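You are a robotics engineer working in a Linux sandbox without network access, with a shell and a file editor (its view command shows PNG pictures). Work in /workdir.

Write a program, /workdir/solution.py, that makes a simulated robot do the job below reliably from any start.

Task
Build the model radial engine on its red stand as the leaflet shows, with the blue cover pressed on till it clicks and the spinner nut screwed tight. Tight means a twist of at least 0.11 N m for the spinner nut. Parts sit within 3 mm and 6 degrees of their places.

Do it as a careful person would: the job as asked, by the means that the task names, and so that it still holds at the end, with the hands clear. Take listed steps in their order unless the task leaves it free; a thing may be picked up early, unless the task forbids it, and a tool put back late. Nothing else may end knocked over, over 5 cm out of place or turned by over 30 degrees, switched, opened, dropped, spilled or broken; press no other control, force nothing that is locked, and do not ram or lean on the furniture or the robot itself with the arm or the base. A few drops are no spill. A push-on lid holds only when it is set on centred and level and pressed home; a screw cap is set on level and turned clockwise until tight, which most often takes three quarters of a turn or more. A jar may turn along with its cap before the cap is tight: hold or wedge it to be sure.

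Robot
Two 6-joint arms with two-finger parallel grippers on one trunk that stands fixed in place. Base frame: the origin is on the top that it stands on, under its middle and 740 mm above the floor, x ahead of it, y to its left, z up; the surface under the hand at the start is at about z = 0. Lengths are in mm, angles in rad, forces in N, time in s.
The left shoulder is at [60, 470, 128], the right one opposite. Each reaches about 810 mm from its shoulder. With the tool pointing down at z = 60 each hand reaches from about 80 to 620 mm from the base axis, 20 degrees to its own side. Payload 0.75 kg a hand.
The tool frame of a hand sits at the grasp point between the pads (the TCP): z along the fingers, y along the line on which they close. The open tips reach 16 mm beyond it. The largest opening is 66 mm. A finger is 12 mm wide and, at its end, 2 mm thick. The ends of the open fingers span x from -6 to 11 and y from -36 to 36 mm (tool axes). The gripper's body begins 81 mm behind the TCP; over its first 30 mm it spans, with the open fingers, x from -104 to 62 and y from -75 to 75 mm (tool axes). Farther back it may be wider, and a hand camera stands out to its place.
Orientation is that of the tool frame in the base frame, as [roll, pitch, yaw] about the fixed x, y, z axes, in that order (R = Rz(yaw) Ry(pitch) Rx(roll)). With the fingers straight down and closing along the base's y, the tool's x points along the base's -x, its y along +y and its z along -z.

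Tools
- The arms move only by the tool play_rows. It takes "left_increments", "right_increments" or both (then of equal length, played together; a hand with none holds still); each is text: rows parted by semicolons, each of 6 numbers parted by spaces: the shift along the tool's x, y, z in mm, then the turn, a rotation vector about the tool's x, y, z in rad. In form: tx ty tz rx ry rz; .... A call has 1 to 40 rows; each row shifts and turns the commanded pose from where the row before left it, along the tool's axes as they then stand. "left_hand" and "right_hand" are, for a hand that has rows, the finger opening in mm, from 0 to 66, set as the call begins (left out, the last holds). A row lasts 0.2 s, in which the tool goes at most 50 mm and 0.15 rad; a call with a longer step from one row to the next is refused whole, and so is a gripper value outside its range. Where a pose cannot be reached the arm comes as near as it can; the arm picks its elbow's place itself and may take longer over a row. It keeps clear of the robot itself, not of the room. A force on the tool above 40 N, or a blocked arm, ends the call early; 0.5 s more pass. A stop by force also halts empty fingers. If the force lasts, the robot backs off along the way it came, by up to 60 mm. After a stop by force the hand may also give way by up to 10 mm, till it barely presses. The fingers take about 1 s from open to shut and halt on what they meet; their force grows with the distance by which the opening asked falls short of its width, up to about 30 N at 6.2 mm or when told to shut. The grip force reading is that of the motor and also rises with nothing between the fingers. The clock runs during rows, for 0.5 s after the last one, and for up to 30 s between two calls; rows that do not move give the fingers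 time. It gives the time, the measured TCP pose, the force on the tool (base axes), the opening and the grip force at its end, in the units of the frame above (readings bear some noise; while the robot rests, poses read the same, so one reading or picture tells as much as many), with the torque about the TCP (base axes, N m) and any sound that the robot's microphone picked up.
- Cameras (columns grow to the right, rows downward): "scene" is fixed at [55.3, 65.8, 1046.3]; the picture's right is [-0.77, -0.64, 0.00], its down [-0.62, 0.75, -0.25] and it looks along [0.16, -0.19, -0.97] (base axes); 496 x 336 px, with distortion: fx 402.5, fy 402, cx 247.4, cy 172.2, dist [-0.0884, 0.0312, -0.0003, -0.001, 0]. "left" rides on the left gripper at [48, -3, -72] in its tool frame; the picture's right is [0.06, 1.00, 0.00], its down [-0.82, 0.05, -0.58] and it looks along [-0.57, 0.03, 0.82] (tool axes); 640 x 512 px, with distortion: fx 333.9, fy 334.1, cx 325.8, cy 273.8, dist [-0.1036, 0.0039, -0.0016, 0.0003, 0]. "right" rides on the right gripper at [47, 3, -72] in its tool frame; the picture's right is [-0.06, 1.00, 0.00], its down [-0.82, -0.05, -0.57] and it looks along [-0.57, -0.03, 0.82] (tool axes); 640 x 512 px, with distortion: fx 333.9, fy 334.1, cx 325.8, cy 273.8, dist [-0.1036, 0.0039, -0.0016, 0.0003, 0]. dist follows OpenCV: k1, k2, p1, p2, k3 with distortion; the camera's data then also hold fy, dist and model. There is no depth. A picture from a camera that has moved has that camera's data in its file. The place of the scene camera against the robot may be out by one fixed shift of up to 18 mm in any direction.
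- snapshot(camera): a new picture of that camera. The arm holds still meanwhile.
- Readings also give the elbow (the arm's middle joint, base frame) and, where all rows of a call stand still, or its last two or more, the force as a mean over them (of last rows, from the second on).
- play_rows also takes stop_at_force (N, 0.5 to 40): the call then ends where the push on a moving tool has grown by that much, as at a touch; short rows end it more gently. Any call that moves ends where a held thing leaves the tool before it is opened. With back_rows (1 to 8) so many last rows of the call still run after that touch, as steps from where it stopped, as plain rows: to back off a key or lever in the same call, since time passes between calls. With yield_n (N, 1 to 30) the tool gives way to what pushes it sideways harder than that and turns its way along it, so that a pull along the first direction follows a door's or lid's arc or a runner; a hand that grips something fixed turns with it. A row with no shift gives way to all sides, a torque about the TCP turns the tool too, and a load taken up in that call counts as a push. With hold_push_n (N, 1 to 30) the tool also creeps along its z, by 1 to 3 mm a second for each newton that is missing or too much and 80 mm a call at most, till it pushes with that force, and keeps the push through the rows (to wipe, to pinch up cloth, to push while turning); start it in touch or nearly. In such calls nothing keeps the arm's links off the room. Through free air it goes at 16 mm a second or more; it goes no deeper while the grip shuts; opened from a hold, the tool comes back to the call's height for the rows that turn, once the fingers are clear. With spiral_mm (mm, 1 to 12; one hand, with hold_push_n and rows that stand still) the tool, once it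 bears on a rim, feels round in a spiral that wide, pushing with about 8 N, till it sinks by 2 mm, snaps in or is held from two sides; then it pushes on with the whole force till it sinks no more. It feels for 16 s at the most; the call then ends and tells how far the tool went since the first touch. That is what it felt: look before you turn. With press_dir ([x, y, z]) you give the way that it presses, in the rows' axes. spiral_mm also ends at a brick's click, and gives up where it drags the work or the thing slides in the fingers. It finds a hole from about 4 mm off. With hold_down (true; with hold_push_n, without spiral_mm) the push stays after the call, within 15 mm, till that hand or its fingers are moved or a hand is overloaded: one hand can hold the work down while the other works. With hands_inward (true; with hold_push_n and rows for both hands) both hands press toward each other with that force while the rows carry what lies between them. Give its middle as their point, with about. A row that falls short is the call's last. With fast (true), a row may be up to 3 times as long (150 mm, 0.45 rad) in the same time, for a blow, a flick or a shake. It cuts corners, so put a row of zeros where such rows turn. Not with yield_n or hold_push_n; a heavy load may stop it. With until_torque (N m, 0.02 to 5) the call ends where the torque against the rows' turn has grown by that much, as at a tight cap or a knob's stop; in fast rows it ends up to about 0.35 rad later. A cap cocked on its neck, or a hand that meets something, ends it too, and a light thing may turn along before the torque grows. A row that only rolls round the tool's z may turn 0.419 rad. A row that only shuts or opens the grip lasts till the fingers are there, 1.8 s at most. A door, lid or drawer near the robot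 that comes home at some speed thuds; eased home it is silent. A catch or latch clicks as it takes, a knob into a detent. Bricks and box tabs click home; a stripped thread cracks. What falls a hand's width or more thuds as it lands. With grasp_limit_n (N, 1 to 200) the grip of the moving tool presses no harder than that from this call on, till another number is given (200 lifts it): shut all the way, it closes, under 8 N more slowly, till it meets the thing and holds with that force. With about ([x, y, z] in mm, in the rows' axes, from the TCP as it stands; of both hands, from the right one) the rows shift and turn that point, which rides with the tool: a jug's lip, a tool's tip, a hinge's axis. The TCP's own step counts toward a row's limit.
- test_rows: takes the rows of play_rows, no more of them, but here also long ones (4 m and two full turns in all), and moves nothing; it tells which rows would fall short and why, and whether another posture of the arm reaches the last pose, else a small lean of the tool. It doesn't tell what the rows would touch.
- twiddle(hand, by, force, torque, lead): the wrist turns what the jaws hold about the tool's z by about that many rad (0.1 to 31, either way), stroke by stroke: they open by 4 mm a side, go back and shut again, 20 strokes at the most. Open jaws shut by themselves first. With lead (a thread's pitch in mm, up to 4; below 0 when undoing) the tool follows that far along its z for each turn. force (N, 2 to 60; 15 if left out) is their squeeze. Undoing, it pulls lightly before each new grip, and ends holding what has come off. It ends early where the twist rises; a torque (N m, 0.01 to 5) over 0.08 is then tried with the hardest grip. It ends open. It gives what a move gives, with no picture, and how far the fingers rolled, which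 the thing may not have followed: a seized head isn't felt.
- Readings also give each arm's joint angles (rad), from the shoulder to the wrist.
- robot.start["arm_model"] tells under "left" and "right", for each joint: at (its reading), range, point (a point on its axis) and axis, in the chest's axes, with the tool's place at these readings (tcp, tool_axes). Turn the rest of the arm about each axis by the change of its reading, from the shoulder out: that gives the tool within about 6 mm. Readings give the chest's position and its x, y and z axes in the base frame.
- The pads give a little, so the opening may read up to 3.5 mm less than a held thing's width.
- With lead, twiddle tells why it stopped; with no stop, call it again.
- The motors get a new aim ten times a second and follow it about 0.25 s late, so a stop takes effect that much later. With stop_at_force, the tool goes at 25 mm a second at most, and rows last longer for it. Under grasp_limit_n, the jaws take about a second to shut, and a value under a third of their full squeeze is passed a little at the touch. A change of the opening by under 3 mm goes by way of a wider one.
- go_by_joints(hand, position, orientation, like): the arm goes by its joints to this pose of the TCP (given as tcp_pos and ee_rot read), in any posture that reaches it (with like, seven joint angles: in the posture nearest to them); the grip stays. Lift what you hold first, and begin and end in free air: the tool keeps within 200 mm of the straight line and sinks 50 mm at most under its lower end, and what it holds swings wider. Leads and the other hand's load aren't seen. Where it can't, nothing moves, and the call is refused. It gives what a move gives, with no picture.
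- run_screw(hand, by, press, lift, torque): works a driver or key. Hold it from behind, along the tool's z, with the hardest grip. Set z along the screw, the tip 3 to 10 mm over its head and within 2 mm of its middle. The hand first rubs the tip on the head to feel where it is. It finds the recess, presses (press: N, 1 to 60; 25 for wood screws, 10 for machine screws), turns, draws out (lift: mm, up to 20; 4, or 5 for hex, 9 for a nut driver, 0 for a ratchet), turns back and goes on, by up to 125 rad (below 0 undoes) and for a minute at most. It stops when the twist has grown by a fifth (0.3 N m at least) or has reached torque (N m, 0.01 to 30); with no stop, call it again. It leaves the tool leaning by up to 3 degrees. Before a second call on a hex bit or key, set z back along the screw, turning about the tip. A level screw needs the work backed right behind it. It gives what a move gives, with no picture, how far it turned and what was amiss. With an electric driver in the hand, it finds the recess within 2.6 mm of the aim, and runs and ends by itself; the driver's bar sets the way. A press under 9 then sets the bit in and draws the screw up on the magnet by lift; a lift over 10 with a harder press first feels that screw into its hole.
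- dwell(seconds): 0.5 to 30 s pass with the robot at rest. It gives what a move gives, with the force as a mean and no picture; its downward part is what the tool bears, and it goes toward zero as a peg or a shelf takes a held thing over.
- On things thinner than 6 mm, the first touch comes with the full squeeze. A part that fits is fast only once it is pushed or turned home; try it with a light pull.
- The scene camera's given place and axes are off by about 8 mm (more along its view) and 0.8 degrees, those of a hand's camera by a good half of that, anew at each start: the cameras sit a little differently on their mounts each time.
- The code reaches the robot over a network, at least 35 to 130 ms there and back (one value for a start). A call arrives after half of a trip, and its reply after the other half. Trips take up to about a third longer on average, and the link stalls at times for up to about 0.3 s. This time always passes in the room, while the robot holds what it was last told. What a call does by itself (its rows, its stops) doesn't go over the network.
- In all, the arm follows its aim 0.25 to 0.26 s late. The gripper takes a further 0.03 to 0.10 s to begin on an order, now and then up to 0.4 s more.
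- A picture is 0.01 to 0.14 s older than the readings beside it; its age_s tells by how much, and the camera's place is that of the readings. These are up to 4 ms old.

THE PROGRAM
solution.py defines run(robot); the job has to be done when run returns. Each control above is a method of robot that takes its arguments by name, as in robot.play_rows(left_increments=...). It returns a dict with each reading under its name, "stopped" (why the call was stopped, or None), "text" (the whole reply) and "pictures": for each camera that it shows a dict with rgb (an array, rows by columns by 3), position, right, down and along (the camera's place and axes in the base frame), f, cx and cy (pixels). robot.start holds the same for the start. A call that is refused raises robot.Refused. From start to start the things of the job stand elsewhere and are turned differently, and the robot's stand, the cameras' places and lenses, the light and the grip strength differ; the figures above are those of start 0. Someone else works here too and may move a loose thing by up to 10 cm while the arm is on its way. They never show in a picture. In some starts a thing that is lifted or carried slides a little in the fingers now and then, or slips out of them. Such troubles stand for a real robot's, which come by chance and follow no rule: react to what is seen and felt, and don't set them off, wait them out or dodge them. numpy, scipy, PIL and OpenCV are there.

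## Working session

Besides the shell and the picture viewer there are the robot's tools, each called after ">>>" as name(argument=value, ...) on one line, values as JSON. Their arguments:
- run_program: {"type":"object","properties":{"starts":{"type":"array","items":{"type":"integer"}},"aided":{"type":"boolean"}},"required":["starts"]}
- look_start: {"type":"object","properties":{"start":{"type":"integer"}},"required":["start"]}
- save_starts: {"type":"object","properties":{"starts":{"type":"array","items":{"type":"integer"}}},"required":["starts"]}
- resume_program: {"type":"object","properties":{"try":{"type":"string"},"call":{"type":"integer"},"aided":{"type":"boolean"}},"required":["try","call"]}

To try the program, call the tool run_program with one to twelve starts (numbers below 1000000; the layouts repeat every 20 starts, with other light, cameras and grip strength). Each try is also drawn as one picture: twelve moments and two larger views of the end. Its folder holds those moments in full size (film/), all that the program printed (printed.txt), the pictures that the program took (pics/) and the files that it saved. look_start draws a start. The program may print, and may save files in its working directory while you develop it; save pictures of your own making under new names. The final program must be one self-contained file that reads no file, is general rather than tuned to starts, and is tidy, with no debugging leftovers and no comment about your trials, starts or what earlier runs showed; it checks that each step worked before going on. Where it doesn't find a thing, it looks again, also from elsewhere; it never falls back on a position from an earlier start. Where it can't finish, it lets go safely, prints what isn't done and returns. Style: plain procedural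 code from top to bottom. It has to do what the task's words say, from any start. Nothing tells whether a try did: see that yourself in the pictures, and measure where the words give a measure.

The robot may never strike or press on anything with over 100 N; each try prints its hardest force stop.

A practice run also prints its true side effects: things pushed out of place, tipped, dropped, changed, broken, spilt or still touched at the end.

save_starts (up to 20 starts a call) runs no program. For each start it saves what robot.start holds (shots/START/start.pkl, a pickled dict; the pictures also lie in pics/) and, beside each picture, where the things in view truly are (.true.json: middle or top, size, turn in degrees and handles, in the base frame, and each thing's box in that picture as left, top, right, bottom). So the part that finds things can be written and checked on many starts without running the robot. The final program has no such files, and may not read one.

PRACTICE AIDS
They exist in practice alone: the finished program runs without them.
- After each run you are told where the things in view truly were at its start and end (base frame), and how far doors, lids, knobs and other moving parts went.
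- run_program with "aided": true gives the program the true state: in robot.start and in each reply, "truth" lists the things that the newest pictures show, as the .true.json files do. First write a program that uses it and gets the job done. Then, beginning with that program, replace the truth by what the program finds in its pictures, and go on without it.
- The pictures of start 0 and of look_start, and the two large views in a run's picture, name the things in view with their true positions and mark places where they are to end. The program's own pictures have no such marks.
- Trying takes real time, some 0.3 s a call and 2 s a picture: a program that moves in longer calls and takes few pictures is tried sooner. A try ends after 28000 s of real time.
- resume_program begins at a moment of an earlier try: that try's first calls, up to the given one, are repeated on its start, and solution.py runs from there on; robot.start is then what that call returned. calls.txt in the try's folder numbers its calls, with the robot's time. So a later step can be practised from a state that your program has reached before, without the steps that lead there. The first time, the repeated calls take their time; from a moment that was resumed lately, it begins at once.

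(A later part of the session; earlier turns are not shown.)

```bash
cd /workdir; cat src/20_motion.py src/25_world.py src/dbg.py
```

```text
# ---------------------------------------------------------------- moving

OPEN = 66.
STIFFNESS = np.array([43, 265, 227, 10, 37, 10]) * 1e3  # N mm a radian


def call(control, **args):
    try:
        reply = getattr(S.robot, control)(**args)
    except S.robot.Refused as refusal:
        raise Refusal('%s was refused: %s' % (control, refusal))
    take_readings(reply)
    return reply


def read_pose(reply, name):
    return pose(Rotation.from_euler('xyz', reply[name + '_ee_rot']).as_matrix(), reply[name + '_tcp_pos'])


def take_readings(reply):
    for arm in S.arms:
        if arm.name + '_tcp_pos' in reply:
            arm.q = inverse(arm, read_pose(reply, arm.name))
            arm.width = reply[arm.name + '_grip_width']
            arm.twist = reply[arm.name + '_ft_torque'][2]
            arm.squeeze = reply[arm.name + '_finger_force']  # DBG
    for sound in re.findall('snap|click|pop', str(reply.get('heard'))):
        S.cover_fast = sound != 'pop'


def friction_band(arm, q):
    """Reading minus command at which each joint starts to move up (row 0) or down (row 1)."""
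    load = stretch(q)
    return arm.band + 1e-3 * np.array([[-2.5, -11 + 30 * load, -3, -3, -3.5, -4],
                                       [2.5, 8 + 62 * load, 17, 3, 3.5, 4]])


def lag_for(arm, q, motion):
    """The lag of joints that move by motion; the middle of the band for those that hardly do."""
    low, high = friction_band(arm, q)
    return (low + high) / 2 - np.clip(motion / 1.2e-3, -1, 1) * (high - low) / 2


def learn_friction(arm, way):
    """After a slow move in free air each joint that went up or down lags by the edge of its band."""
    band, lag = friction_band(arm, arm.q), arm.q - arm.aim
    for row, sign in enumerate((1, -1)):
        surprise = np.clip(lag - band[row], -.008, .008)
        arm.band[row] += .35 * surprise * ((way == sign) | (surprise * sign < 0))
    arm.band += np.outer([-.5, .5], np.maximum(.002 - np.diff(friction_band(arm, arm.q), axis=0)[0], 0))


def as_text(rows):
    return '; '.join(' '.join('%.5f' % v for v in row) for row in rows)


def went_through(arm, reply, aim):
    """Note the command that a move has left. False if the robot cut the move short."""
    cut = reply['stopped'] or any('out of reach' in key for key in reply)
    arm.aim = arm.q.copy() if cut else aim
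    arm.aim_known = arm.aim_known and not cut
    if arm.load and (arm.width < arm.load.gap - 7 or 'left the tool' in str(reply['stopped'])):
        thing, arm.load = arm.load, None
        thing.pose = tool_at(arm) @ thing.in_hand
        lose(thing)
        raise Trouble('the %s slipped out of the fingers' % thing.kind.name)
    return not cut


def play(arm, aims, grip=None, rest=0, **options):
    """Command the joint angles in aims, a row each."""
    if not len(aims):
        aims, rest = [arm.aim], rest - 1
    aims = np.array(list(aims) + [aims[-1]] * rest)
    for first in range(0, len(aims), 40):
        part = aims[first:first + 40]
        T = forward(arm, np.vstack([arm.aim, part]))
        steps = [inv(a) @ b for a, b in zip(T, T[1:])]
        args = {arm.name + '_increments': as_text(np.r_[s[:3, 3], rotvec(s)] for s in steps)}
        if grip is not None and first == 0:
            args[arm.name + '_hand'] = arm.grip = float(np.clip(grip, 0, OPEN))
        if not went_through(arm, call('play_rows', **args, **options), part[-1]):
            return False
    return True


def steer(arm, aim):
    """In free air: command joint angles absolutely, which is more exact than rows are."""
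    aim = np.clip(aim, LOWEST - .08, HIGHEST + .06)
    T = forward(arm, aim)
    like = np.insert(aim * [-arm.side, 1, 1, -arm.side, 1, -arm.side], 2, 0)
    try:
        reply = call('go_by_joints', hand=arm.name, position=T[:3, 3].tolist(), like=like.tolist(),
                     orientation=Rotation.from_matrix(T[:3, :3]).as_euler('xyz').tolist())
    except Refusal:
        dbg('REFUSED', __import__('sys').exc_info()[1])  # DBG
        return play(arm, between(arm, arm.aim, aim), rest=1)
    arm.aim_known = True
    return went_through(arm, reply, aim)


def between(arm, a, b, step=36., swing=.125):
    """Joint angles from a to b, close enough together to be a row each."""
    for n in range(1, 200):
        path = np.linspace(a, b, n + 1)
        T = forward(arm, path)
        if (norm(np.diff(T[:, :3, 3], axis=0)).max() <= step
                and norm(rotvec(np.swapaxes(T[:-1], 1, 2) @ T[1:])).max() <= swing):
            return list(path[1:])


def follow(arm, path, grip=None, rest=0, **options):
    """Go through joint angles, leading each joint by its friction."""
    ahead = np.diff(np.vstack([arm.q, path]), axis=0)
    ahead = ahead + np.vstack([ahead[1:], ahead[-1:]])
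    aims = []
    for q, motion in zip(path, ahead):
        aims += between(arm, aims[-1] if aims else arm.aim, q - lag_for(arm, q, motion), 49, .148)
    return play(arm, aims, grip, rest, **options)


def glide(arm, T, step=10., grip=None, rest=1, free=True):
    """Move the tool along a straight line, step mm a row."""
    start, before = tool_at(arm), arm.q
    d = difference(T, start)
    n = int(max(norm(d[:3]) / step, norm(d[3:]) / .08)) + 1
    path = [joints_for(arm, nudged(start, d * (i + 1) / n)) for i in range(n)]
    path = np.clip(path, LOWEST - [.08, .08, .12, .08, .1, .08], HIGHEST + .05)
    done = follow(arm, path, grip, rest)
    if done and free and n > 2:
        last = path[-1] - path[-3]
        learn_friction(arm, np.sign(last) * (np.abs(last) > .005) * ((arm.q - before) * np.sign(last) > .005))
    return done


def jacobian(arm, point=(0, 0, 0)):
    """How a point of the tool shifts and turns with each joint."""
    T = tool_at(arm, arm.q + np.vstack([np.zeros(6), 1e-5 * np.eye(6)])) @ shift(*point)
    return np.array([difference(moved, T[0]) for moved in T[1:]]).T * 1e5


def inch(arm, motion):
    """In free air: move some joints a little, and take the pull off the others so that they stay."""
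    before, way = arm.q, np.sign(motion)
    lead, lag = lag_for(arm, before, way), arm.q - arm.aim
    lead = np.where((lag - lead) * way < 0, np.clip(lag, lead - .006, lead + .006), lead)
    done = steer(arm, before + motion - lead)
    if done:
        learn_friction(arm, way * ((arm.q - before) * way > .003))
    return done


def relax(arm):
    """Take the pull off all joints."""
    play(arm, between(arm, arm.aim, arm.q - lag_for(arm, arm.q, 0)), rest=1)


def settle(arm, T, across, along, angle, point=FINGERTIP, tries=4):
    """Bring a point of the tool to where T puts it, with as few of the large joints as will do."""
    scale = np.r_[1, 1, .5, 25, 25, 25]
    for _ in range(tries):
        miss = difference(T @ shift(*point), tool_at(arm) @ shift(*point))
        if norm(miss[:2]) < across and abs(miss[2]) < along and norm(miss[3:]) < angle:
            return
        J = jacobian(arm, point)
        miss[2] *= abs(miss[2]) > .8 * along
        for joints in ([3, 4, 5], [1, 3, 4, 5], [0, 1, 3, 4, 5], [1, 2, 3, 4, 5], range(6)):
            motion = np.zeros(6)
            motion[joints] = np.linalg.lstsq((J * scale[:, None])[:, joints], miss * scale, rcond=None)[0]
            left = miss - J @ motion
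            if norm(left[:2]) < .6 * across and abs(left[2]) < .6 * along and norm(left[3:]) < .8 * angle:
                break
        if not inch(arm, np.clip(motion, -.12, .12) * (np.abs(motion) > .0012)):
            return
    dbg('   unsettled', difference(T @ shift(*point), tool_at(arm) @ shift(*point)) / [1, 1, 1, DEG, DEG, DEG])  # DBG


def line_up(arm, point, target, across):
    """Turn the wrist till the shoulder alone would swing a point of the tool through target.
    The wrist's joints move in small jerks, so each is tried until it lands well and then left alone."""
    for attempt in range(14):
        J = jacobian(arm, point)[:3, [1, 3, 4]]
        wrist = np.linalg.solve(J, target - apply(tool_at(arm), point))[1:]
        off = np.abs(wrist) * norm(J[:2, 1:].T) > across * (1 + attempt / 14)
        if not off.any() and attempt:
            break
        inch(arm, np.r_[0, 0, 0, np.clip(wrist, -.04, .04) * off, 0])
    dbg('   lined up', attempt, wrist * norm(J[:2, 1:].T))  # DBG


def swing(arm, point, depth):
    """Lower a point of the tool, or raise it, by the shoulder alone; the other joints stay stuck."""
    motion = np.array([0, -depth / jacobian(arm, point)[2, 1], 0, 0, 0, 0])
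    start = arm.q - lag_for(arm, arm.q, motion)
    start[1] = (max if depth > 0 else min)(start[1], arm.aim[1])
    return play(arm, between(arm, arm.aim, start + motion, 2.5), rest=2)


def plunge(arm, T, point=(0, 0, 0), step=2.5):
    """A short way down or up to T by the shoulder, while the wrist keeps a point of the tool on its line."""
    joints, motion = [1, 3, 4, 5], np.zeros(6)
    miss = difference(T @ shift(*point), tool_at(arm) @ shift(*point))
    motion[joints] = np.linalg.solve(jacobian(arm, point)[[0, 1, 2, 5]][:, joints], miss[[0, 1, 2, 5]])
    return follow(arm, arm.q + np.outer(np.linspace(0, 1, int(abs(miss[2]) / step) + 2)[1:], np.clip(motion, -.1, .1)), rest=2)


def set_grip(arm, width, rest=3, **options):
    play(arm, [], width, rest, **options)


def bear_down(arm, force, point=(0, 0, 0), rest=2):
    """Press a point of the tool down with about this many newtons, by the shoulder; the other joints only stand firm."""
    torque = jacobian(arm, point)[2] * -force
    aim = arm.q - lag_for(arm, arm.q, np.array([0, .01, 0, 0, 0, 0]) * (force > 0)) + torque / STIFFNESS * [0, 1, 1, 1, 1, 0]
    return play(arm, np.linspace(arm.aim, aim, 3)[1:], rest=rest)


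# ---------------------------------------------------------------- keeping clear

MAT = 11.
BOARD = np.array([[-178., -280.], [102., 280.]])
LEAFLET_FOOT, LEAFLET_SPAN, LEAFLET_LEAN = 118., 225., 26 * DEG
POLE_RADIUS = 48.
RESTS = np.array(  # the board's wooden rests for the parts: middle, half sides, rounding and top
    [(x, -196, 3.5, 52, 0, 18) for x in (-11.5, 68.5)]
    + [(x, y, 8, 4, 0, 14) for y, xs in ((178, (-73, -11, 51)), (262, (-122, -60, 2, 64))) for x in xs]
    + [(x, y, 0, 0, r, top) for x, y, disc, pin, tip in ((-80, -136, 12.5, 4.5, 26), (-84, -232, 20, 15, 22), (-146, -240, 9, 4.5, 26),
                                                         (-142, 48, 10.5, 3, 26), (-150, -128, 7, 3, 22), (-150, -184, 7, 2, 22))
       for r, top in ((disc, 18), (pin, tip))])


def off_board(X):
    """Signed distance from the board's outline."""
    d = np.abs(X[..., :2] - BOARD.mean(0)) - np.diff(BOARD, axis=0)[0] / 2
    return norm(np.maximum(d, 0)) + np.minimum(d.max(-1), 0)


def above_ground(X):
    out, up = off_board(X), X[..., 2] - MAT
    return np.minimum(X[..., 2], np.where((out > 0) & (up > 0), np.hypot(out, up), np.maximum(out, up)))


def off_rests(X):
    """Distance from the wooden rests on the board."""
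    d, low = np.full(X.shape[:-1], FAR), X[..., 2] < RESTS[:, 5].max() + FAR
    Y = X[low][:, None]
    out = norm(np.maximum(np.abs(Y[..., :2] - RESTS[:, :2]) - RESTS[:, 2:4], 0)) - RESTS[:, 4]
    up = Y[..., 2] - RESTS[:, 5]
    d[low] = np.where((out > 0) & (up > 0), np.hypot(out, up), np.maximum(out - 3 * (out == 0), up)).min(1, initial=FAR)
    return d


def off_furniture(X, stand):
    """Distance from the leaflet behind the board, the robot's pole and the arms' bases."""
    x, y, z = np.moveaxis(X, -1, 0)
    leaflet = np.maximum((LEAFLET_FOOT - x) * np.cos(LEAFLET_LEAN) + z * np.sin(LEAFLET_LEAN), np.abs(y) - LEAFLET_SPAN)
    pole = np.hypot(x + stand[0], y + stand[1]) - POLE_RADIUS + np.clip(z - 50, 0, 12)
    r = np.hypot(x + stand[0] - SHOULDER[0], np.abs(y + stand[1]) - SHOULDER[1])
    return np.minimum.reduce([leaflet, pole, np.maximum(r - 102, z - 20), np.maximum(r - 62, z - 175)])


def off_things(X, but=()):
    """Distance from points to the nearest thing that isn't in a hand."""
    d = np.full(X.shape[:-1], FAR)
    for thing in S.things:
        if thing.pose is not None and not thing.held and not any(thing is other for other in but):
            near = norm(X - thing.pose[:3, 3]) < thing.kind.radius + FAR
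            if near.any():
                d[near] = np.minimum(d[near], distance_to(thing.kind, apply(inv(thing.pose), X[near])))
    return d


def on_stand(thing):
    return norm(thing.pose[:2, 3] - S.engine.pose[:2, 3]) < STAND_RADIUS


def fingers(width):
    one = S.finger + [0, width / 2, 0]
    return np.vstack([one, one * [1, -1, 1]])


def clearance(arm, T, width, load=None, but=()):
    """Least distance of the hand and its load from everything, for each tool pose in T. The ground counts as nearer than it is."""
    points = [fingers(width), S.body]
    if load:
        points.append(apply(load.in_hand, load.kind.skin[::len(load.kind.skin) // 300 + 1]))
    X = apply(T, np.vstack(points))
    height = above_ground(X)
    return np.minimum.reduce([height, 3 + height / 4, off_rests(X), off_furniture(X, arm.stand), off_things(X, but)]).min(-1)


def within_reach(arm, T, q):
    """Whether the arm is neither stretched, nor folded against itself, nor far over on the other's side."""
    return (in_range(q) & (q[..., 2] > .6) & (q[..., 2] + .2 * q[..., 4] < 2.85) & (np.abs(q[..., 5]) < 2.75)
            & ((T[..., 1, 3] + arm.stand[1]) * arm.side > -190))


def free_way(arm, a, b, width, care):
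    """Whether the hand stays clear between two postures; near them it may be as close to things as it is there."""
    T = tool_at(arm, [a] + between(arm, a, b, 12, .1))
    ends = clearance(arm, T[[0, -1]], width, arm.load)
    moved = np.r_[0, np.cumsum(norm(np.diff(apply(T, [(0, 0, 16), (-80, 0, -90)]), axis=0)).max(1))]
    margin = np.minimum(12 * care, np.minimum(ends[0] + .2 * care * moved, ends[1] + .2 * care * (moved[-1] - moved)) - 1.5)
    return all(np.all(clearance(arm, T[k::4], width, arm.load) >= margin[k::4]) for k in range(min(4, len(T))))


def outlets(arm, q, width, care):
    """A posture, and the roomy ones that it leads to by raising the arm, drawing it in or swinging it aside."""
    steps = np.array([(0, -.05, 0), (0, -.11, 0), (0, -.2, 0), (0, -.35, 0), (0, -.25, .2), (0, -.5, .35), (0, -.75, .5),
                      (0, -.1, -.25), (.15, -.15, 0), (-.15, -.15, 0)])
    return [q] + [p for p in q + np.c_[steps, 0 * steps] if np.all(p[1:3] > LOWEST[1:3]) and p[2] < HIGHEST[2]
                  and clearance(arm, tool_at(arm, p), width, arm.load) > 10 * care and free_way(arm, q, p, width, care)]


def route(arm, goal, width):
    """Postures on a free way to goal; None if there is none."""
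    if free_way(arm, arm.q, goal, width, 1):
        return [arm.q, goal]
    for care in (1, .4):
        ways = [[arm.q, a, b, goal] for b, a in product(outlets(arm, goal, width, care), outlets(arm, arm.q, width, care))]
        for way in sorted(ways, key=lambda way: norm(np.diff(way, axis=0)[:, :3]).sum()):
            if free_way(arm, way[1], way[2], width, care):
                return way
    return None


def travel(arm, goal, grip=None):
    """Go through free air to the joint angles of goal."""
    for _ in range(3):
        if not arm.aim_known:
            inch(arm, np.zeros(6))
        stops = route(arm, goal, arm.width if grip is None else max(grip, arm.width))
        if stops is None:
            raise Trouble('no free way for the %s hand' % arm.name)
        pace = (22., .1) if arm.load else (36., .125)
        path = [q for a, b in zip(stops, stops[1:]) if np.any(a != b) for q in between(arm, a, b, *pace)]
        if follow(arm, path or [goal], grip, 1):
            return
    raise Trouble('the %s arm was stopped on its way' % arm.name)


import pickle as _pk, time as _tm, os as _os
np.set_printoptions(precision=2, suppress=True, linewidth=200)
_D = Bag(pics=[], t0=_tm.process_time(), truth=None, sim=0, n=0, calls=0, log=[], aims=[], C=None)
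def dbg(*a):
    print('[%d %4.0f]' % (_D.calls, _D.sim), *a, file=open('dbg.txt', 'a'))
def told(T, ref=None):
    d = difference(T, np.eye(4) if ref is None else ref)
    if ref is None and tilt(T) < 1: d[3:] = np.r_[rotvec(T @ turn(z=-heading(T)))[:2], heading(T)]
    return '(%.1f %.1f %.1f | %.1f %.1f %.1f)' % (*d[:3], *d[3:] / DEG)
def keep(arm, pic):
    _D.n += 1
    flush_pics(1)
    png = cv2.imencode('.jpg', pic.rgb[:, :, ::-1], [cv2.IMWRITE_JPEG_QUALITY, 97, cv2.IMWRITE_JPEG_SAMPLING_FACTOR, cv2.IMWRITE_JPEG_SAMPLING_FACTOR_444])[1]
    _D.pics.append((dict(n=_D.n, call=_D.calls, arm=arm.name, truth=_D.truth, stand=arm.stand.copy(), given=arm.given_mount, model=arm.model.copy(), tag=getattr(S, 'tag', ''),
                         png=png, before=world_state(), green=getattr(arm, 'green', None)), pic))
def world_state():
    return [{k: v for k, v in vars(t).items() if k != 'kind'} for t in S.things]
def flush_pics(more=0):
    if not more: _pk.dump((_D.log, _D.aims + [[a.aim for a in S.arms]]), open('log.pkl', 'wb'))
    _os.makedirs('k', exist_ok=True)
    while _D.pics:
        d, pic = _D.pics.pop(0)
        d.update({k: v for k, v in vars(pic).items() if not (isinstance(v, np.ndarray) and v.size > 5000)})
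        d['after'] = world_state()
        _pk.dump(d, open('k/%04d.pkl' % d['call'], 'wb'))
def save_state(tag):
    _os.makedirs('st', exist_ok=True)
    if not _os.path.exists('st/views.pkl'):
        _pk.dump([Bag(**{**vars(v), 'names': cv2.imencode('.png', v.names)[1]}) for v in S.views], open('st/views.pkl', 'wb'))
    _pk.dump(([{k: v for k, v in vars(a).items() if k != 'load'} for a in S.arms], world_state(), S.cover_fast, _D.C, tag), open('st/%04d.pkl' % _D.calls, 'wb'))
    dbg('STATE', tag, 'cpu %.0f' % (_tm.process_time() - _D.t0))
def load_state(robot, folder, n):
    S.robot, S.settles = robot, []
    make_world()
    arms, things, S.cover_fast, _D.C, tag = _pk.load(open('%s/st/%04d.pkl' % (folder, n), 'rb'))
    S.arms = [Bag(load=None, **a) for a in arms]
    for t, d in zip(S.things, things):
        vars(t).update(d)
        if t.pose is not None: t.pose = pose(Rotation.from_matrix(t.pose[:3, :3]).as_matrix(), t.pose[:3, 3])
    S.views = _pk.load(open(folder + '/st/views.pkl', 'rb'))
    for v in S.views: v.names = cv2.imdecode(v.names, 0)
    _D.calls = n
    return tag
_call = call
def call(control, **args):
    flush_pics(1)
    _D.aims.append([getattr(a, 'aim', np.zeros(6)).copy() for a in S.arms])
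    r = _call(control, **args)
    _D.calls += 1; _D.sim = r.get('time_s', _D.sim); _D.truth = r.get('truth', _D.truth)
    for t in _D.truth or []:
        if t['name'] == 'engine project board' and _D.C is None: _D.C = np.r_[t['centre'][:2], 0] + [38, 0, 0]
    for arm in S.arms:
        if arm.name + '_force' in r: _D.log.append((_D.calls, _D.sim, arm.name, control, getattr(S, 'tag', ''), arm.q.copy(), np.array(r[arm.name + '_force'] + r[arm.name + '_ft_torque']), arm.width, arm.squeeze))
    _D.last = r
    odd = {k: v for k, v in r.items() if not k.startswith(('left_', 'right_', 'chest', 'left joints', 'right joints')) and k not in ('stopped', 'text', 'time_s', 'truth', 'pictures', 'taken')}
    if odd or r['stopped']: dbg('   reply', control, r['stopped'], odd)
    return r
def truth_near(kind, T):
    if not _D.truth or _D.C is None: return ''
    c = apply(T, kind.middle)
    same = [(np.array(t['centre']) - _D.C, t['yaw'], t['tilt']) for t in _D.truth if t['name'] == kind.name]
    if not same: return 'T:unseen'
    p, yaw, tl = min(same, key=lambda s: norm(s[0] - c))
    eng = [t for t in _D.truth if t['name'] == 'crankcase']
    return 'T:%+.0f %+.0f %+.0f z%d y%d t%d' % (*(p - c), p[2], yaw, tl) + (' E%d %d %d' % (*(np.array(eng[0]['centre']) - _D.C)[:2], eng[0]['yaw'] + 90) if eng else '')
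_run = run
def run(robot):
    try: _run(robot)
    finally:
        dbg('END', 'cpu %.0f' % (_tm.process_time() - _D.t0)); flush_pics()
def resume_from(folder, n, then=None):
    global set_up, take_stock
    def set_up(robot):
        dbg('RESUMED', load_state(robot, '/workdir/runs/' + folder, n))
        if then: then()
    def take_stock(): pass
```

```bash
cd /workdir; cat src/30_camera.py src/40_fit.py src/50_find.py
```

```text
# ---------------------------------------------------------------- pictures and the mat's grid

GRID = np.array([2., 0.])
STAND_RADIUS, STAND_TOP = 70., 23.


def camera_pose(picture):
    u, _, vt = np.linalg.svd(np.array([picture['right'], picture['down'], picture['along']], float).T)
    return pose(u @ vt, picture['position'])


def project(pic, X, camera=None):
    Y = apply(inv(pic.camera if camera is None else camera), X)
    depth = np.maximum(Y[..., 2], 1e-3)
    x, y = Y[..., 0] / depth, Y[..., 1] / depth
    k1, k2, p1, p2 = pic.dist[:4]
    r2 = np.minimum(x * x + y * y, 3.)
    g = 1 + k1 * r2 + k2 * r2 * r2
    xy = np.stack([x * g + 2 * p1 * x * y + p2 * (r2 + 2 * x * x), y * g + p1 * (r2 + 2 * y * y) + 2 * p2 * x * y], -1)
    return np.clip(xy * np.diag(pic.K)[:2] + pic.K[:2, 2], -5e3, 5e3)


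def rays(pic, uv):
    xy = cv2.undistortPointsIter(np.float64(uv).reshape(-1, 1, 2), pic.K, pic.dist, None, None, (3, 20, 1e-7))
    return np.c_[xy.reshape(-1, 2), np.ones(len(xy))]


def sample(image, uv, outside=0):
    """Values of an image at pixel positions of any shape."""
    flat = np.float32(uv).reshape(-1, 2)
    padded = np.pad(flat, ((0, 256 - len(flat) % 256), (0, 0))).reshape(-1, 256, 2)
    values = cv2.remap(image, padded, None, cv2.INTER_LINEAR, borderValue=(outside,) * 4)
    return values.reshape((-1,) + image.shape[2:])[:len(flat)].reshape(uv.shape[:-1] + image.shape[2:])


def green(pic):
    """Mask of the mat's colour."""
    r, g, b = cv2.split(cv2.GaussianBlur(np.float32(pic.rgb), (0, 0), 1.5) + 4)
    return np.float32((g > 1.22 * r) & (g > 1.04 * b) & (b > .55 * g) & (g > 16))


def grid_lines(pic):
    """Rays to points on the mat's lines, and the normals of the planes through camera and line."""
    G = cv2.GaussianBlur(np.log(pic.rgb @ np.float32([.4, .35, .25]) + 8), (0, 0), 1.1)
    gx, gy = cv2.Sobel(G, -1, 1, 0, scale=1 / 8), cv2.Sobel(G, -1, 0, 1, scale=1 / 8)
    xx, xy, yy = [cv2.GaussianBlur(cv2.Sobel(G, -1, a, b, scale=1 / 4), (0, 0), .6) for a, b in ((2, 0), (1, 1), (0, 2))]
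    spread = np.hypot((xx - yy) / 2, xy)
    ridge = spread - (xx + yy) / 2
    a = .5 * np.arctan2(-2 * xy, yy - xx)
    nx, ny = np.cos(a), np.sin(a)
    t = (gx * nx + gy * ny) / np.maximum(ridge, 1e-6)
    ok = (cv2.erode(green(pic), np.ones((7, 7))) > 0) & (np.abs(t) < .55) & (ridge > 0) & (spread > .33 * ridge)
    if ok.sum() < 300:
        return None
    ok &= ridge > max(np.percentile(ridge[ok], 45), .004)
    v, u = [i[::ok.sum() // 3500 + 1] for i in np.nonzero(ok)]
    if len(u) < 150:
        return None
    c2, s2 = [cv2.GaussianBlur(m * spread * (ridge > 0), (0, 0), 2.2)[v, u] for m in (yy - xx, -2 * xy)]
    a = .5 * np.arctan2(s2, c2)
    uv = np.c_[u + (t * nx)[v, u], v + (t * ny)[v, u]]
    r = rays(pic, uv)
    return r, unit(np.cross(r, rays(pic, uv + np.c_[-np.sin(a), np.cos(a)])))


def lock_on_grid(r, axis, camera, span):
    """Fit the camera so that each ray meets a line of the 10 mm grid, from a small patch outwards."""
    index, height = np.arange(len(r)), camera[2, 3] - MAT
    D = r @ camera[:3, :3].T
    G = D[:, :2] / -D[:, 2:]
    away = norm(G - G[np.argmin(norm(G - np.median(G, 0)))]) * height
    patch = max(np.percentile(away, 20), 25)
    near = np.exp(-(away / patch) ** 2)
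    heights = height + np.arange(-span, span + .1)
    Z = np.array([np.exp(.2j * np.pi * np.outer(heights, G[axis == a, a])) @ near[axis == a] for a in (0, 1)])
    best = np.argmax(np.abs(Z).sum(0))
    first = T = pose(camera[:3, :3], np.r_[GRID - np.angle(Z[:, best]) * 5 / np.pi, heights[best] + MAT])
    for grow, soft in zip((.8, .8, 1, 1.2, 1.5, 2, 2.5, 3.5, 5, 9, 9, 9), (2, 1.5, 1.5, 1.5, 1.5, 1.2, 1.2, 1, .8, .6, .5, .4)):
        D = r @ T[:3, :3].T
        depth = (MAT - T[2, 3]) / np.minimum(D[:, 2], -.05)
        V = D * depth[:, None]
        e = wrap(T[axis, 3] + V[index, axis] - GRID[axis], 10)
        A = np.eye(3)[axis]
        A[:, 2] = -V[index, axis] / V[:, 2]
        J = np.c_[A, np.cross(V, A)]
        blur = norm(A) * depth / 150
        W = np.exp(-(away / patch / grow) ** 2) / (1 + (e / soft / np.maximum(blur, .8)) ** 2) ** 2 / blur ** 2
        P = np.diag([.01, .01, .01, 1e4, 1e4, 1e4]) / grow ** 2
        H = (J.T * W) @ J + P
        T = nudged(T, -np.linalg.solve(H, (J.T * W) @ e + P @ difference(T, first)))
    T[:2, 3] += 10 * np.round((camera - T)[:2, 3] / 10)
    return Bag(camera=T, share=np.mean(np.abs(e) < np.clip(.5 * blur, .5, 1.2)), weight=H / .6 ** 2)


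def camera_from_grid(pic, rough):
    """Camera pose from the mat's lines, but for whole squares; None where they don't tell it."""
    lines = grid_lines(pic)
    if lines is None:
        return None
    r, normals = lines
    T = pic.camera
    for soft in (.15, .1, .06, .05, .04, .04, 0) if rough else (0,):
        N = normals @ T[:3, :3].T
        along = (np.abs(N[:, 1]) < np.abs(N[:, 0])).astype(int)
        e = N[np.arange(len(N)), along]
        if soft:
            J, W = np.cross(N, np.eye(3)[along]), 1 / (1 + (e / soft) ** 2) ** 2
            w = np.linalg.solve((J.T * W) @ J + .3 * np.eye(3), (J.T * W) @ e + .3 * difference(T, pic.camera)[3:])
            T = nudged(T, np.r_[0, 0, 0, -w])
    keep = (np.abs(e) < .17) & (r @ T[2, :3] < -.3)
    if min(np.sum(keep & (along == 0)), np.sum(keep & (along == 1))) < 80:
        return None
    best = None
    for w in [np.zeros(3)] + (list(np.r_[np.eye(3), -np.eye(3)] * .03) if rough else []):
        fit = lock_on_grid(r[keep], 1 - along[keep], nudged(T, np.r_[0, 0, 0, w]), 35 if rough else 4)
        best = fit if best is None or fit.share > best.share else best
        if best.share > .8:
            break
    return best if best.share > .62 else None


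def squares_off(pic, camera, reach):
    """By how many mm, in whole squares, the mat lies off along x and y, and how plainly; below 0 if it fits nowhere."""
    x, y = np.mgrid[-211.25 - reach:140 + reach:2.5, -311.25 - reach:312 + reach:2.5]
    X = np.stack([x, y, np.full(x.shape, MAT)], -1)
    to, uv = camera[:3, 3] - X, project(pic, X, camera)
    votes = (sample(green(pic), uv) - .5) * (sample(pic.free, uv) > 0) * (unit(to)[..., 2] > .5)
    behind_stand = np.minimum(norm(X[..., :2]), norm((X + to * (STAND_TOP - MAT - 2) / to[..., 2:])[..., :2])) < STAND_RADIUS
    cut = slice(int(reach / 2.5), -int(reach / 2.5))
    mat = ((off_board(X) < 0) & ~behind_stand)[cut, cut]
    score = cv2.matchTemplate(np.float32(votes), np.float32(mat), cv2.TM_CCORR)[::4, ::4]
    best = np.array(np.unravel_index(score.argmax(), score.shape))
    leads = np.array([np.diff(np.sort(score.max(axis))[-2:])[0] for axis in (1, 0)])
    squares = (best * 10. - reach) * (leads > 10)
    stray = np.sum((votes > 0) & (off_board(X - np.r_[squares, 0]) > 4)) / (np.sum(votes > 0) + 1)
    dbg('squares', squares, leads.round(), round(stray, 3))  # DBG
    return squares, leads * (stray < .008) - (stray >= .008)


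def past_fingers(arm, width):
    """Mask of the pixels that the fingers leave free."""
    free = np.ones(arm.lens.size, np.uint8)
    for points in np.split(fingers(width), 2):
        points = points[apply(inv(arm.mount), points)[:, 2] > 8]
        cv2.fillConvexPoly(free, cv2.convexHull(np.int32(project(arm.lens, points, arm.mount))), 0)
    return cv2.erode(free, np.ones((7, 7)))


def snapshot(arm):
    """A picture of a hand's camera, placed by the arm's model."""
    call('dwell', seconds=.5)
    picture = call('snapshot', camera=arm.name)['pictures'][arm.name]
    pic = Bag(rgb=np.uint8(picture['rgb']), K=arm.lens.K, dist=arm.lens.dist, q=arm.q, width=arm.width)
    place_by_model(arm, pic)
    keep(arm, pic)  # DBG
    return pic


def place_by_model(arm, pic):
    arm.drift = np.zeros(6)
    pic.camera, pic.mount, pic.free = tool_at(arm, pic.q) @ arm.mount, arm.mount, past_fingers(arm, pic.width)


def place_by_grid(arm, pic):
    """Correct a picture's camera pose by the grid, and with it the arm's model nearby."""
    fit = camera_from_grid(pic, False)
    if fit:
        d = difference(fit.camera, pic.camera)
        d = np.linalg.solve(fit.weight + np.diag(1 / np.array([1, 1, 1, .004, .004, .004]) ** 2), fit.weight @ d)
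        pic.grid = np.r_[d[:3], d[3:] / DEG]  # DBG
        if norm(d[:3]) < 4.5 and norm(d[3:]) < 1.5 * DEG:
            pic.camera = nudged(pic.camera, d)
            arm.drift = np.clip(joints_for(arm, pic.camera @ inv(arm.mount)) - pic.q, -.06, .06)


def look(arm):
    pic = snapshot(arm)
    place_by_grid(arm, pic)
    develop(arm, pic)
    return pic


# ---------------------------------------------------------------- fitting shapes to pictures

def in_the_open(kind, X, eye):
    """Which points this shape does not hide from the eye; all in the shape's frame."""
    steps = np.r_[1.2:8:.9, 8:min(2 * kind.radius, 110):1.8]
    return distance_to(kind, X[:, None] + unit(eye - X)[:, None] * steps[:, None]).min(1) > -.35


def outline(kind, eye, count):
    """Points on the edges that show from eye, and for each the way across it, square to the line of sight."""
    X, along, a, b = np.moveaxis(kind.edges, 1, 0)
    ray = unit(eye - X)
    fa, fb = np.sum(a * ray, 1), np.sum(b * ray, 1)
    across = np.cross(along, ray)
    sharp = np.sum(a * b, 1) < .8
    shows = (fa * fb <= 0) | (sharp & (np.minimum(fa, fb) > .12))
    if kind.paints[0] == 'brass':  # seen at a slant, polished walls mirror what is behind them
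        shows = np.where(sharp, np.maximum(fa, fb) > .35, shows)
    i = np.nonzero(shows & (norm(across) > .35))[0]
    i = i[np.linspace(0, len(i) - 1, min(len(i), int(1.5 * count))).astype(int)]
    i = i[in_the_open(kind, X[i], eye)]
    return X[i], unit(across[i]) * np.sign(np.sum(across[i] * (a + b)[i], 1))[:, None]


def unobstructed(pic, X, thing, among):
    """Which points lie in the picture, hidden neither by the fingers nor by other things."""
    eye = pic.camera[:3, 3]
    shown = sample(pic.free, project(pic, X)) > 0
    if thing.held:
        in_picture = sample(pic.names + 1, project(pic, X)) > 0
        shown |= in_picture & (np.abs(apply(pic.mount @ inv(pic.camera), X)[:, 1]) < pic.width / 2 - .3)
    for other in among:
        if other is not thing and other.pose is not None:
            Y, e = apply(inv(other.pose), X), apply(inv(other.pose), eye)
            ray = unit(e - Y)
            t = np.maximum(-np.sum(Y * ray, 1), 0)
            i = np.nonzero(shown & (norm(Y + ray * t[:, None]) < other.kind.radius))[0]
            steps = np.maximum(t[i, None] + np.arange(-other.kind.radius, other.kind.radius, 2), 2)
            shown[i] = distance_to(other.kind, Y[i, None] + ray[i, None] * steps[..., None]).min(1, initial=FAR) > 0
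    return shown


def edge_profiles(thing, T, pic, reach, count, among):
    """For points of the outline: how strong an edge the picture has at each half pixel across it."""
    eye = pic.camera[:3, 3]
    X, across = outline(thing.kind, apply(inv(T), eye), count)
    X, across = apply(T, X), across @ T[:3, :3].T
    shown = unobstructed(pic, X, thing, among)
    X, across = X[shown], across[shown]
    uv = project(pic, X)
    step = project(pic, X + .1 * across) - uv
    along = unit(project(pic, X + .1 * np.cross(across, unit(eye - X))) - uv)
    normal = along[:, ::-1] * [1, -1]
    size = np.sum(step * normal, 1) * 10
    at = uv[:, None] + normal[:, None] * np.arange(-reach - 1, reach + 1.1, .5)[:, None]
    values = sum(sample(pic.tones, at + along[:, None] * side) for side in (-1.5, 0, 1.5)) / 3
    inside = np.all((at > 2) & (at < np.array(pic.free.shape[::-1]) - 3), -1)
    change = norm(values[:, 3:-1] - values[:, 1:-3]) * inside[:, 2:-2] / (values.mean((1, 2))[:, None] + 20)
    return X, across / np.maximum(np.abs(size), .01)[:, None], np.where((size < 0)[:, None], change[:, ::-1], change)


def edge_peaks(change):
    """Where each profile has its edges, to a fraction of a pixel, and how much each counts."""
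    before, here, after = change[:, :-2], change[:, 1:-1], change[:, 2:]
    bulge = np.maximum(2 * here - before - after, 1e-6)
    places = (np.arange(here.shape[1]) - here.shape[1] // 2 + np.clip((after - before) / bulge / 2, -.5, .5)) / 2
    strength = np.maximum(here - .025, 0)
    return places, (here >= before) & (here > after), strength / (strength + .15) * here / (change.max(1, keepdims=True) + .02)


def fit_shape(thing, T, pictures, prior, stages=(7, 4, 2.5), count=260, among=None, riders=()):
    """The pose near T at which the outline of the thing, and of those that ride on it, lies on edges.
    prior(T) gives further residuals."""
    for reach in stages:
        shapes = [(thing, T, count)] + [(rider, T @ inv(thing.pose) @ rider.pose, count // 6) for rider in riders]
        lines = [edge_profiles(one, U, pic, np.ceil(reach), n, S.things if among is None else among)
                 for one, U, n in shapes for pic in pictures]
        X, across, change = [np.concatenate(parts) for parts in zip(*lines)]
        if len(X) < 12:
            return Bag(pose=T, match=0., points=0, weight=np.zeros((6, 6)))
        places, peak, strength = edge_peaks(change)
        J = np.c_[across, np.cross(X - T[:3, 3], across)] / np.sum(across ** 2, 1)[:, None]
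        r = prior(T)
        P = np.array([prior(nudged(T, d)) - r for d in np.eye(6) * 1e-4]).T * 1e4
        d = np.zeros(6)
        for width in np.geomspace(.5 * reach, max(.18 * reach, .6), 8):
            off = places - (J @ d)[:, None]
            pull = peak * strength * np.exp(-.5 * (off / width) ** 2)
            total = pull.sum(1)
            W = total / (total + .08) / (4 * width ** 2)
            H = (J.T * W) @ J + P.T @ P
            d += np.linalg.solve(H, (J.T * W) @ (np.sum(pull * off, 1) / (total + 1e-9)) - P.T @ (r + P @ d))
        T = nudged(T, d)
    return Bag(pose=T, match=np.mean(total / (total + .15)), points=len(X), weight=H)


def near(T, mm, degrees, axes=np.eye(4)):
    """A prior that ties a pose to T, within so much along and about the given axes."""
    scale = np.r_[np.broadcast_to(mm, 3), np.broadcast_to(degrees, 3) * DEG]
    return lambda U: (difference(U, T).reshape(2, 3) @ axes[:3, :3]).ravel() / scale


# ---------------------------------------------------------------- finding the parts

MAT_COLOUR = np.float32([62, 95, 76])
COLOURS = dict(  # log of red over green, of blue over green and of brightness: middle, then spread
    mat=[(-.41, -.22, 4.2), (.07, .05, .4)], table=[(.15, -.29, 4.95), (.04, .05, .35)], blue=[(-.15, .12, 4.6), (.08, .06, .5)],
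    grey=[(.02, -.04, 4.8), (.05, .06, .45)], black=[(.03, -.08, 3.3), (.12, .1, .45)], brass=[(.15, -1.2, 4.2), (.17, .4, .8)],
    orange=[(.46, -.48, 4.5), (.08, .15, .35)], red=[(.55, -.08, 4.1), (.15, .06, .4)])
LOOKS = dict(steel=dict(grey=1, black=.6, table=.1, mat=.1), shiny=dict(grey=1, black=.8, table=.8, mat=.8), black=dict(black=1, grey=.75),
             blue=dict(blue=1, grey=.2), red=dict(red=1),
             brass=dict(brass=1, grey=.25, orange=.2), copper=dict(orange=1, red=.3), wood=dict(orange=1, brass=.3, red=.2))


def develop(arm, pic):
    """Even out the camera's colour cast by the mat's green, and name the colour of each pixel."""
    pic.tones = cv2.GaussianBlur(np.float32(pic.rgb), (0, 0), .6) * np.float32(MAT_COLOUR / arm.green)
    del pic.rgb
    r, g, b = cv2.split(np.log(cv2.GaussianBlur(pic.tones, (0, 0), .7) + 3))
    features = r - g, b - g, (r + g + b) / 3
    cost = [3.5 * np.log1p(sum(((f - m) / s) ** 2 for f, m, s in zip(features, *colour)) / 4) + np.log(np.prod(colour[1])).item()
            for colour in COLOURS.values()]
    pic.names = np.uint8(np.where(pic.free > 0, np.argmin(cost, 0), len(COLOURS)))


def colour_at(pic, X):
    """The index into COLOURS of what shows at each point; one beyond the last where nothing does."""
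    u, v = np.moveaxis(np.int32(project(pic, X) + 1.5) - 1, -1, 0)
    rows, columns = pic.names.shape
    inside = (u >= 0) & (u < columns) & (v >= 0) & (v < rows)
    return np.where(inside, pic.names[v * inside, u * inside], len(COLOURS))


def likeness(paints, unseen):
    return np.array([[LOOKS[paint].get(name, 0) for name in COLOURS] + [unseen] for paint in paints], np.float32)


def colour_match(kind, T, pictures, count=150):
    """For each pose in T: how much of the shape's face has its own colours in the pictures."""
    pick = slice(0, None, len(kind.skin) // count + 1)
    X, normals = apply(T, kind.skin[pick]), kind.normals[pick] @ np.swapaxes(T[..., :3, :3], -1, -2)
    table, total, weights = likeness(kind.paints[pick], .3), 0, 0
    for pic in pictures:
        to, names = pic.camera[:3, 3] - X, colour_at(pic, X)
        weight = np.maximum(np.sum(normals * to, -1), 0) / norm(to) ** 3 * np.where(names < len(COLOURS), 1, .3)
        total, weights = total + np.sum(weight * table[np.arange(len(table)), names], -1), weights + weight.sum(-1)
    return total / weights


def ground_height(X):
    return np.where(off_board(X) < 0, MAT, 0.)


def rested(kind, T):
    """The pose that a shape comes to when it is let down at T onto table and board."""
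    points = np.vstack([kind.skin[::len(kind.skin) // 200 + 1], kind.corners]) - kind.middle
    T = T @ shift(*kind.middle)
    tips = np.c_[np.zeros((9, 3)), np.vstack([np.zeros(3), circle(2.5 * DEG, 0, 8)])]
    for _ in range(18):
        options = nudged(T, tips)
        X = apply(options, points)
        options[:, 2, 3] += (ground_height(X) - X[..., 2]).max(1)
        best = np.argmin(options[:, 2, 3] + .05 * (np.arange(9) > 0))
        T = options[best]
        if best == 0:
            break
    return T @ shift(*-kind.middle)


def best_views(pictures, X, count=3):
    """The pictures that show the points X best."""
    def merit(pic):
        to = pic.camera[:3, 3] - X.mean(0)
        return np.mean(colour_at(pic, X) < len(COLOURS)) ** 2 * unit(to)[2] / norm(to)

    ranked = sorted(pictures, key=merit, reverse=True)[:count]
    return [pic for pic in ranked if merit(pic) > max(.4 * merit(ranked[0]), 5e-4)]


def spots_for(kind, pictures, places, cell=2.):
    """Where the pictures, laid flat, show a patch of this kind's colour and outline: position and heading, best first."""
    low, high = places.min(0) - kind.radius, places.max(0) + kind.radius
    X = np.stack(np.meshgrid(np.arange(low[0], high[0], cell), np.arange(low[1], high[1], cell), [0.], indexing='ij'), -1)[:, :, 0]
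    plain = kind.paints != 'shiny'
    top = kind.skin[plain & (kind.normals[:, 2] > .5)]
    X[..., 2] = ground_height(X) * 1.3 + np.median(top[:, 2]) - kind.skin[:, 2].min()
    table, total, weights = likeness(set(kind.paints[plain]), 0).max(0), 0, 1e-6
    for pic in pictures:
        to, names = pic.camera[:3, 3] - X, colour_at(pic, X)
        weight = (names < len(COLOURS)) * unit(to)[..., 2] ** 4 / norm(to) ** 2 * 1e5
        total, weights = total + weight * table[names], weights + weight
    flat = np.float32(total / (weights + .03))
    half, headings, scores = int(kind.radius / cell) + 6, np.arange(kind.headings) * np.pi / kind.headings, []
    for angle in headings:
        patch = np.zeros((2 * half + 1,) * 2, np.uint8)
        patch[tuple(np.int32(apply(turn(z=angle), kind.skin[plain & (kind.normals[:, 2] > -.5)] - kind.middle)[:, :2] / cell + half + .5).T)] = 1
        patch = cv2.morphologyEx(patch, cv2.MORPH_CLOSE, np.ones((2, 2)))
        halo = cv2.dilate(patch, np.ones((11, 11))) - cv2.dilate(patch, np.ones((3, 3)))
        scores.append(cv2.filter2D(flat, -1, patch / patch.sum() - halo / halo.sum()))
    score = np.max(scores, 0)
    peaks = np.argwhere((score == cv2.dilate(score, np.ones((13, 13)))) & (score > .1))
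    spots = [Bag(at=X[i, j], heading=headings[np.argmax([s[i, j] for s in scores])], score=score[i, j]) for i, j in peaks]
    return sorted((s for s in spots if norm(places[:, :2] - s.at[:2]).min() < 30), key=lambda s: -s.score)


def levelled(kind, T):
    """T laid flat if it nearly is, and on the ground if it nearly is; also whether it lies flat."""
    ups = np.array([T[:3, :3] @ lie[2, :3] for lie in kind.lies + kind.odd_lies])
    up = ups[np.argmax(ups[:, 2])]
    flat = up[2] > np.cos(6 * DEG)
    if flat:
        T = nudged(T @ shift(*kind.middle), np.r_[0, 0, 0, np.cross(up, UP)]) @ shift(*-kind.middle)
    X = apply(T, np.vstack([kind.skin, kind.corners]))
    gap = above_ground(X).min()
    return shift(z=-gap * (abs(gap) < 3.5)) @ T, flat


def judged(thing, T, pictures, prior, stages=(7, 4, 2.5)):
    fit = fit_shape(thing, T, pictures, prior, stages)
    fit.colour = colour_match(thing.kind, fit.pose, pictures, 400)
    fit.score = fit.match * fit.colour ** .5
    fit.good = fit.match > (.33 if {'shiny', 'brass'} & set(thing.kind.paints) else .42) and fit.colour > .42
    return fit


def pose_at(thing, spot, pictures, lies):
    """The best fit of a thing near a spot, whichever way it lies."""
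    kind, fits = thing.kind, []
    for lie in lies:
        T = shift(*spot.at) @ turn(z=spot.heading) @ lie @ shift(*-kind.middle)
        for size in (1, .4):
            T = rested(kind, T)
            jolts = RANDOM.normal(size=(200, 6)) * [4, 4, 0, 0, 0, 5 / kind.radius] * size
            jolts[:, 2] = RANDOM.choice([0, 7], 200) * (off_board(spot.at) < 0)
            options = nudged(T, jolts)
            T = options[np.argsort(colour_match(kind, options, pictures))[-8:]].mean(0)
            T[:3, :3] = Rotation.from_matrix(T[:3, :3]).as_matrix()
        sway = 12 if kind.headings > 1 else 6
        fit = judged(thing, T, pictures, near(T, 4, (sway, sway, 10)))
        sunk = -above_ground(apply(fit.pose, kind.corners)).min()
        fit.score -= .02 * max(sunk - 2, 0) + .01 * max(-sunk - 10, 0)
        fits.append(fit)
    return max(fits, key=lambda fit: fit.score)


def blank_engine(pic):
    """Take the colours of the engine and its parts out of a picture, lest they pass for a loose part's."""
    for thing in S.things:
        if thing.pose is not None and on_stand(thing):
            X = apply(thing.pose, thing.kind.skin)
            X = X[(X[:, 2] > STAND_TOP + 20) & (apply(inv(pic.camera), X)[:, 2] > 30)]
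            if len(X):
                cv2.fillConvexPoly(pic.names, cv2.convexHull(np.int32(project(pic, X))), len(COLOURS))


def find(things, pictures, places, odd=False):
    """Give poses to lost things of one kind, as far as the pictures show such things at places not yet taken."""
    kind, fits = things[0].kind, []
    spots = [s for s in spots_for(kind, pictures, places)
             if off_furniture(s.at, S.arms[0].stand) > 3 and off_things(s.at[None])[0] > 2 and norm(s.at[:2]) > 60]
    for spot in spots[:len(things) + 3]:
        views = best_views(pictures, spot.at + kind.skin[::50] - kind.middle)
        if views and spot.score > .3:
            fit = pose_at(things[0], spot, views, kind.lies + kind.odd_lies * odd)
            dbg('  spot', kind.name, spot.at, '%.2f %.2f %.2f' % (spot.score, fit.match, fit.colour), told(fit.pose))  # DBG
            fits += [(fit.score * spot.score, fit.pose)] * int(fit.good)
    things = list(things)
    for _, T in sorted(fits, key=lambda fit: -fit[0]):
        if things and np.mean(off_things(apply(T, kind.skin)) < -1) < .05:
            things.pop().pose = levelled(kind, T)[0]


def edge_match(thing, T, pic, blur):
    """For each pose in T, all near the thing's own: how well its outline lies on edges that are within blur pixels."""
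    X, across = outline(thing.kind, apply(inv(thing.pose), pic.camera[:3, 3]), 90)
    shown = unobstructed(pic, apply(thing.pose, X), thing, S.things)
    if shown.sum() < 8:
        return np.ones(len(T))
    uv = project(pic, apply(T, X[shown]))
    step = blur * unit(project(pic, apply(T, (X + .1 * across)[shown])) - uv)
    inner, outer = sample(pic.tones, uv - step), sample(pic.tones, uv + step)
    change = norm(outer - inner) / ((inner + outer).mean(-1) / 2 + 20) * (np.minimum(inner, outer).max(-1) > 0)
    return np.mean(change / (change + .3), -1)


def refit(thing, pic, mm, degrees, axes=np.eye(4), pivot=None):
    """The best fit in one picture near the pose that the thing is thought to have. It may have shifted by about
    mm along the given axes, and turned by about degrees round a pivot in its own frame."""
    pivot = shift(*(thing.kind.middle if pivot is None else pivot))
    prior = near(thing.pose @ pivot, mm, degrees, axes)
    scale = np.r_[np.broadcast_to(mm, 3), np.broadcast_to(degrees, 3) * DEG]

    def jolted(d):
        return nudged(thing.pose @ pivot, ((d * scale).reshape(-1, 2, 3) @ axes[:3, :3].T).reshape(-1, 6)) @ inv(pivot)

    jolts = RANDOM.normal(size=(900, 6)) * RANDOM.uniform(.4, 1.6, (900, 1))
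    for blur, size in ((4, .35), (3, .2), (2, 0)):
        T = jolted(jolts)
        merit = edge_match(thing, T, pic, blur) * colour_match(thing.kind, T, [pic], 80) - .001 * norm(jolts) ** 2
        best = jolts[np.argsort(-merit)]
        jolts = np.vstack([best[:30], np.repeat(best[:30], 15, 0) + RANDOM.normal(size=(450, 6)) * size])
    starts = [np.zeros(6)]
    for d in best[:60]:
        if len(starts) < 5 and norm(np.array(starts) - d).min() > .8:
            starts.append(d)

    def best_fit(poses):
        fits = [judged(thing, T, [pic], lambda U: prior(U @ pivot), (5, 3.5, 2.5)) for T in poses]
        return max(fits, key=lambda fit: fit.score - .002 * np.sum(prior(fit.pose @ pivot) ** 2))

    fit = best_fit(jolted(np.array(starts)))
    if fit.points:
        sizes, ways = np.linalg.eigh(fit.weight * np.outer(*[np.repeat([1, 1 / thing.kind.radius], 3)] * 2))
        vague = ways.T[:2] * np.repeat([1, 1 / thing.kind.radius], 3)
        fit = best_fit(nudged(fit.pose, np.array([(0, 0), (2, 0), (-2, 0), (0, 1.5), (0, -1.5)]) @ vague))
    return fit
```

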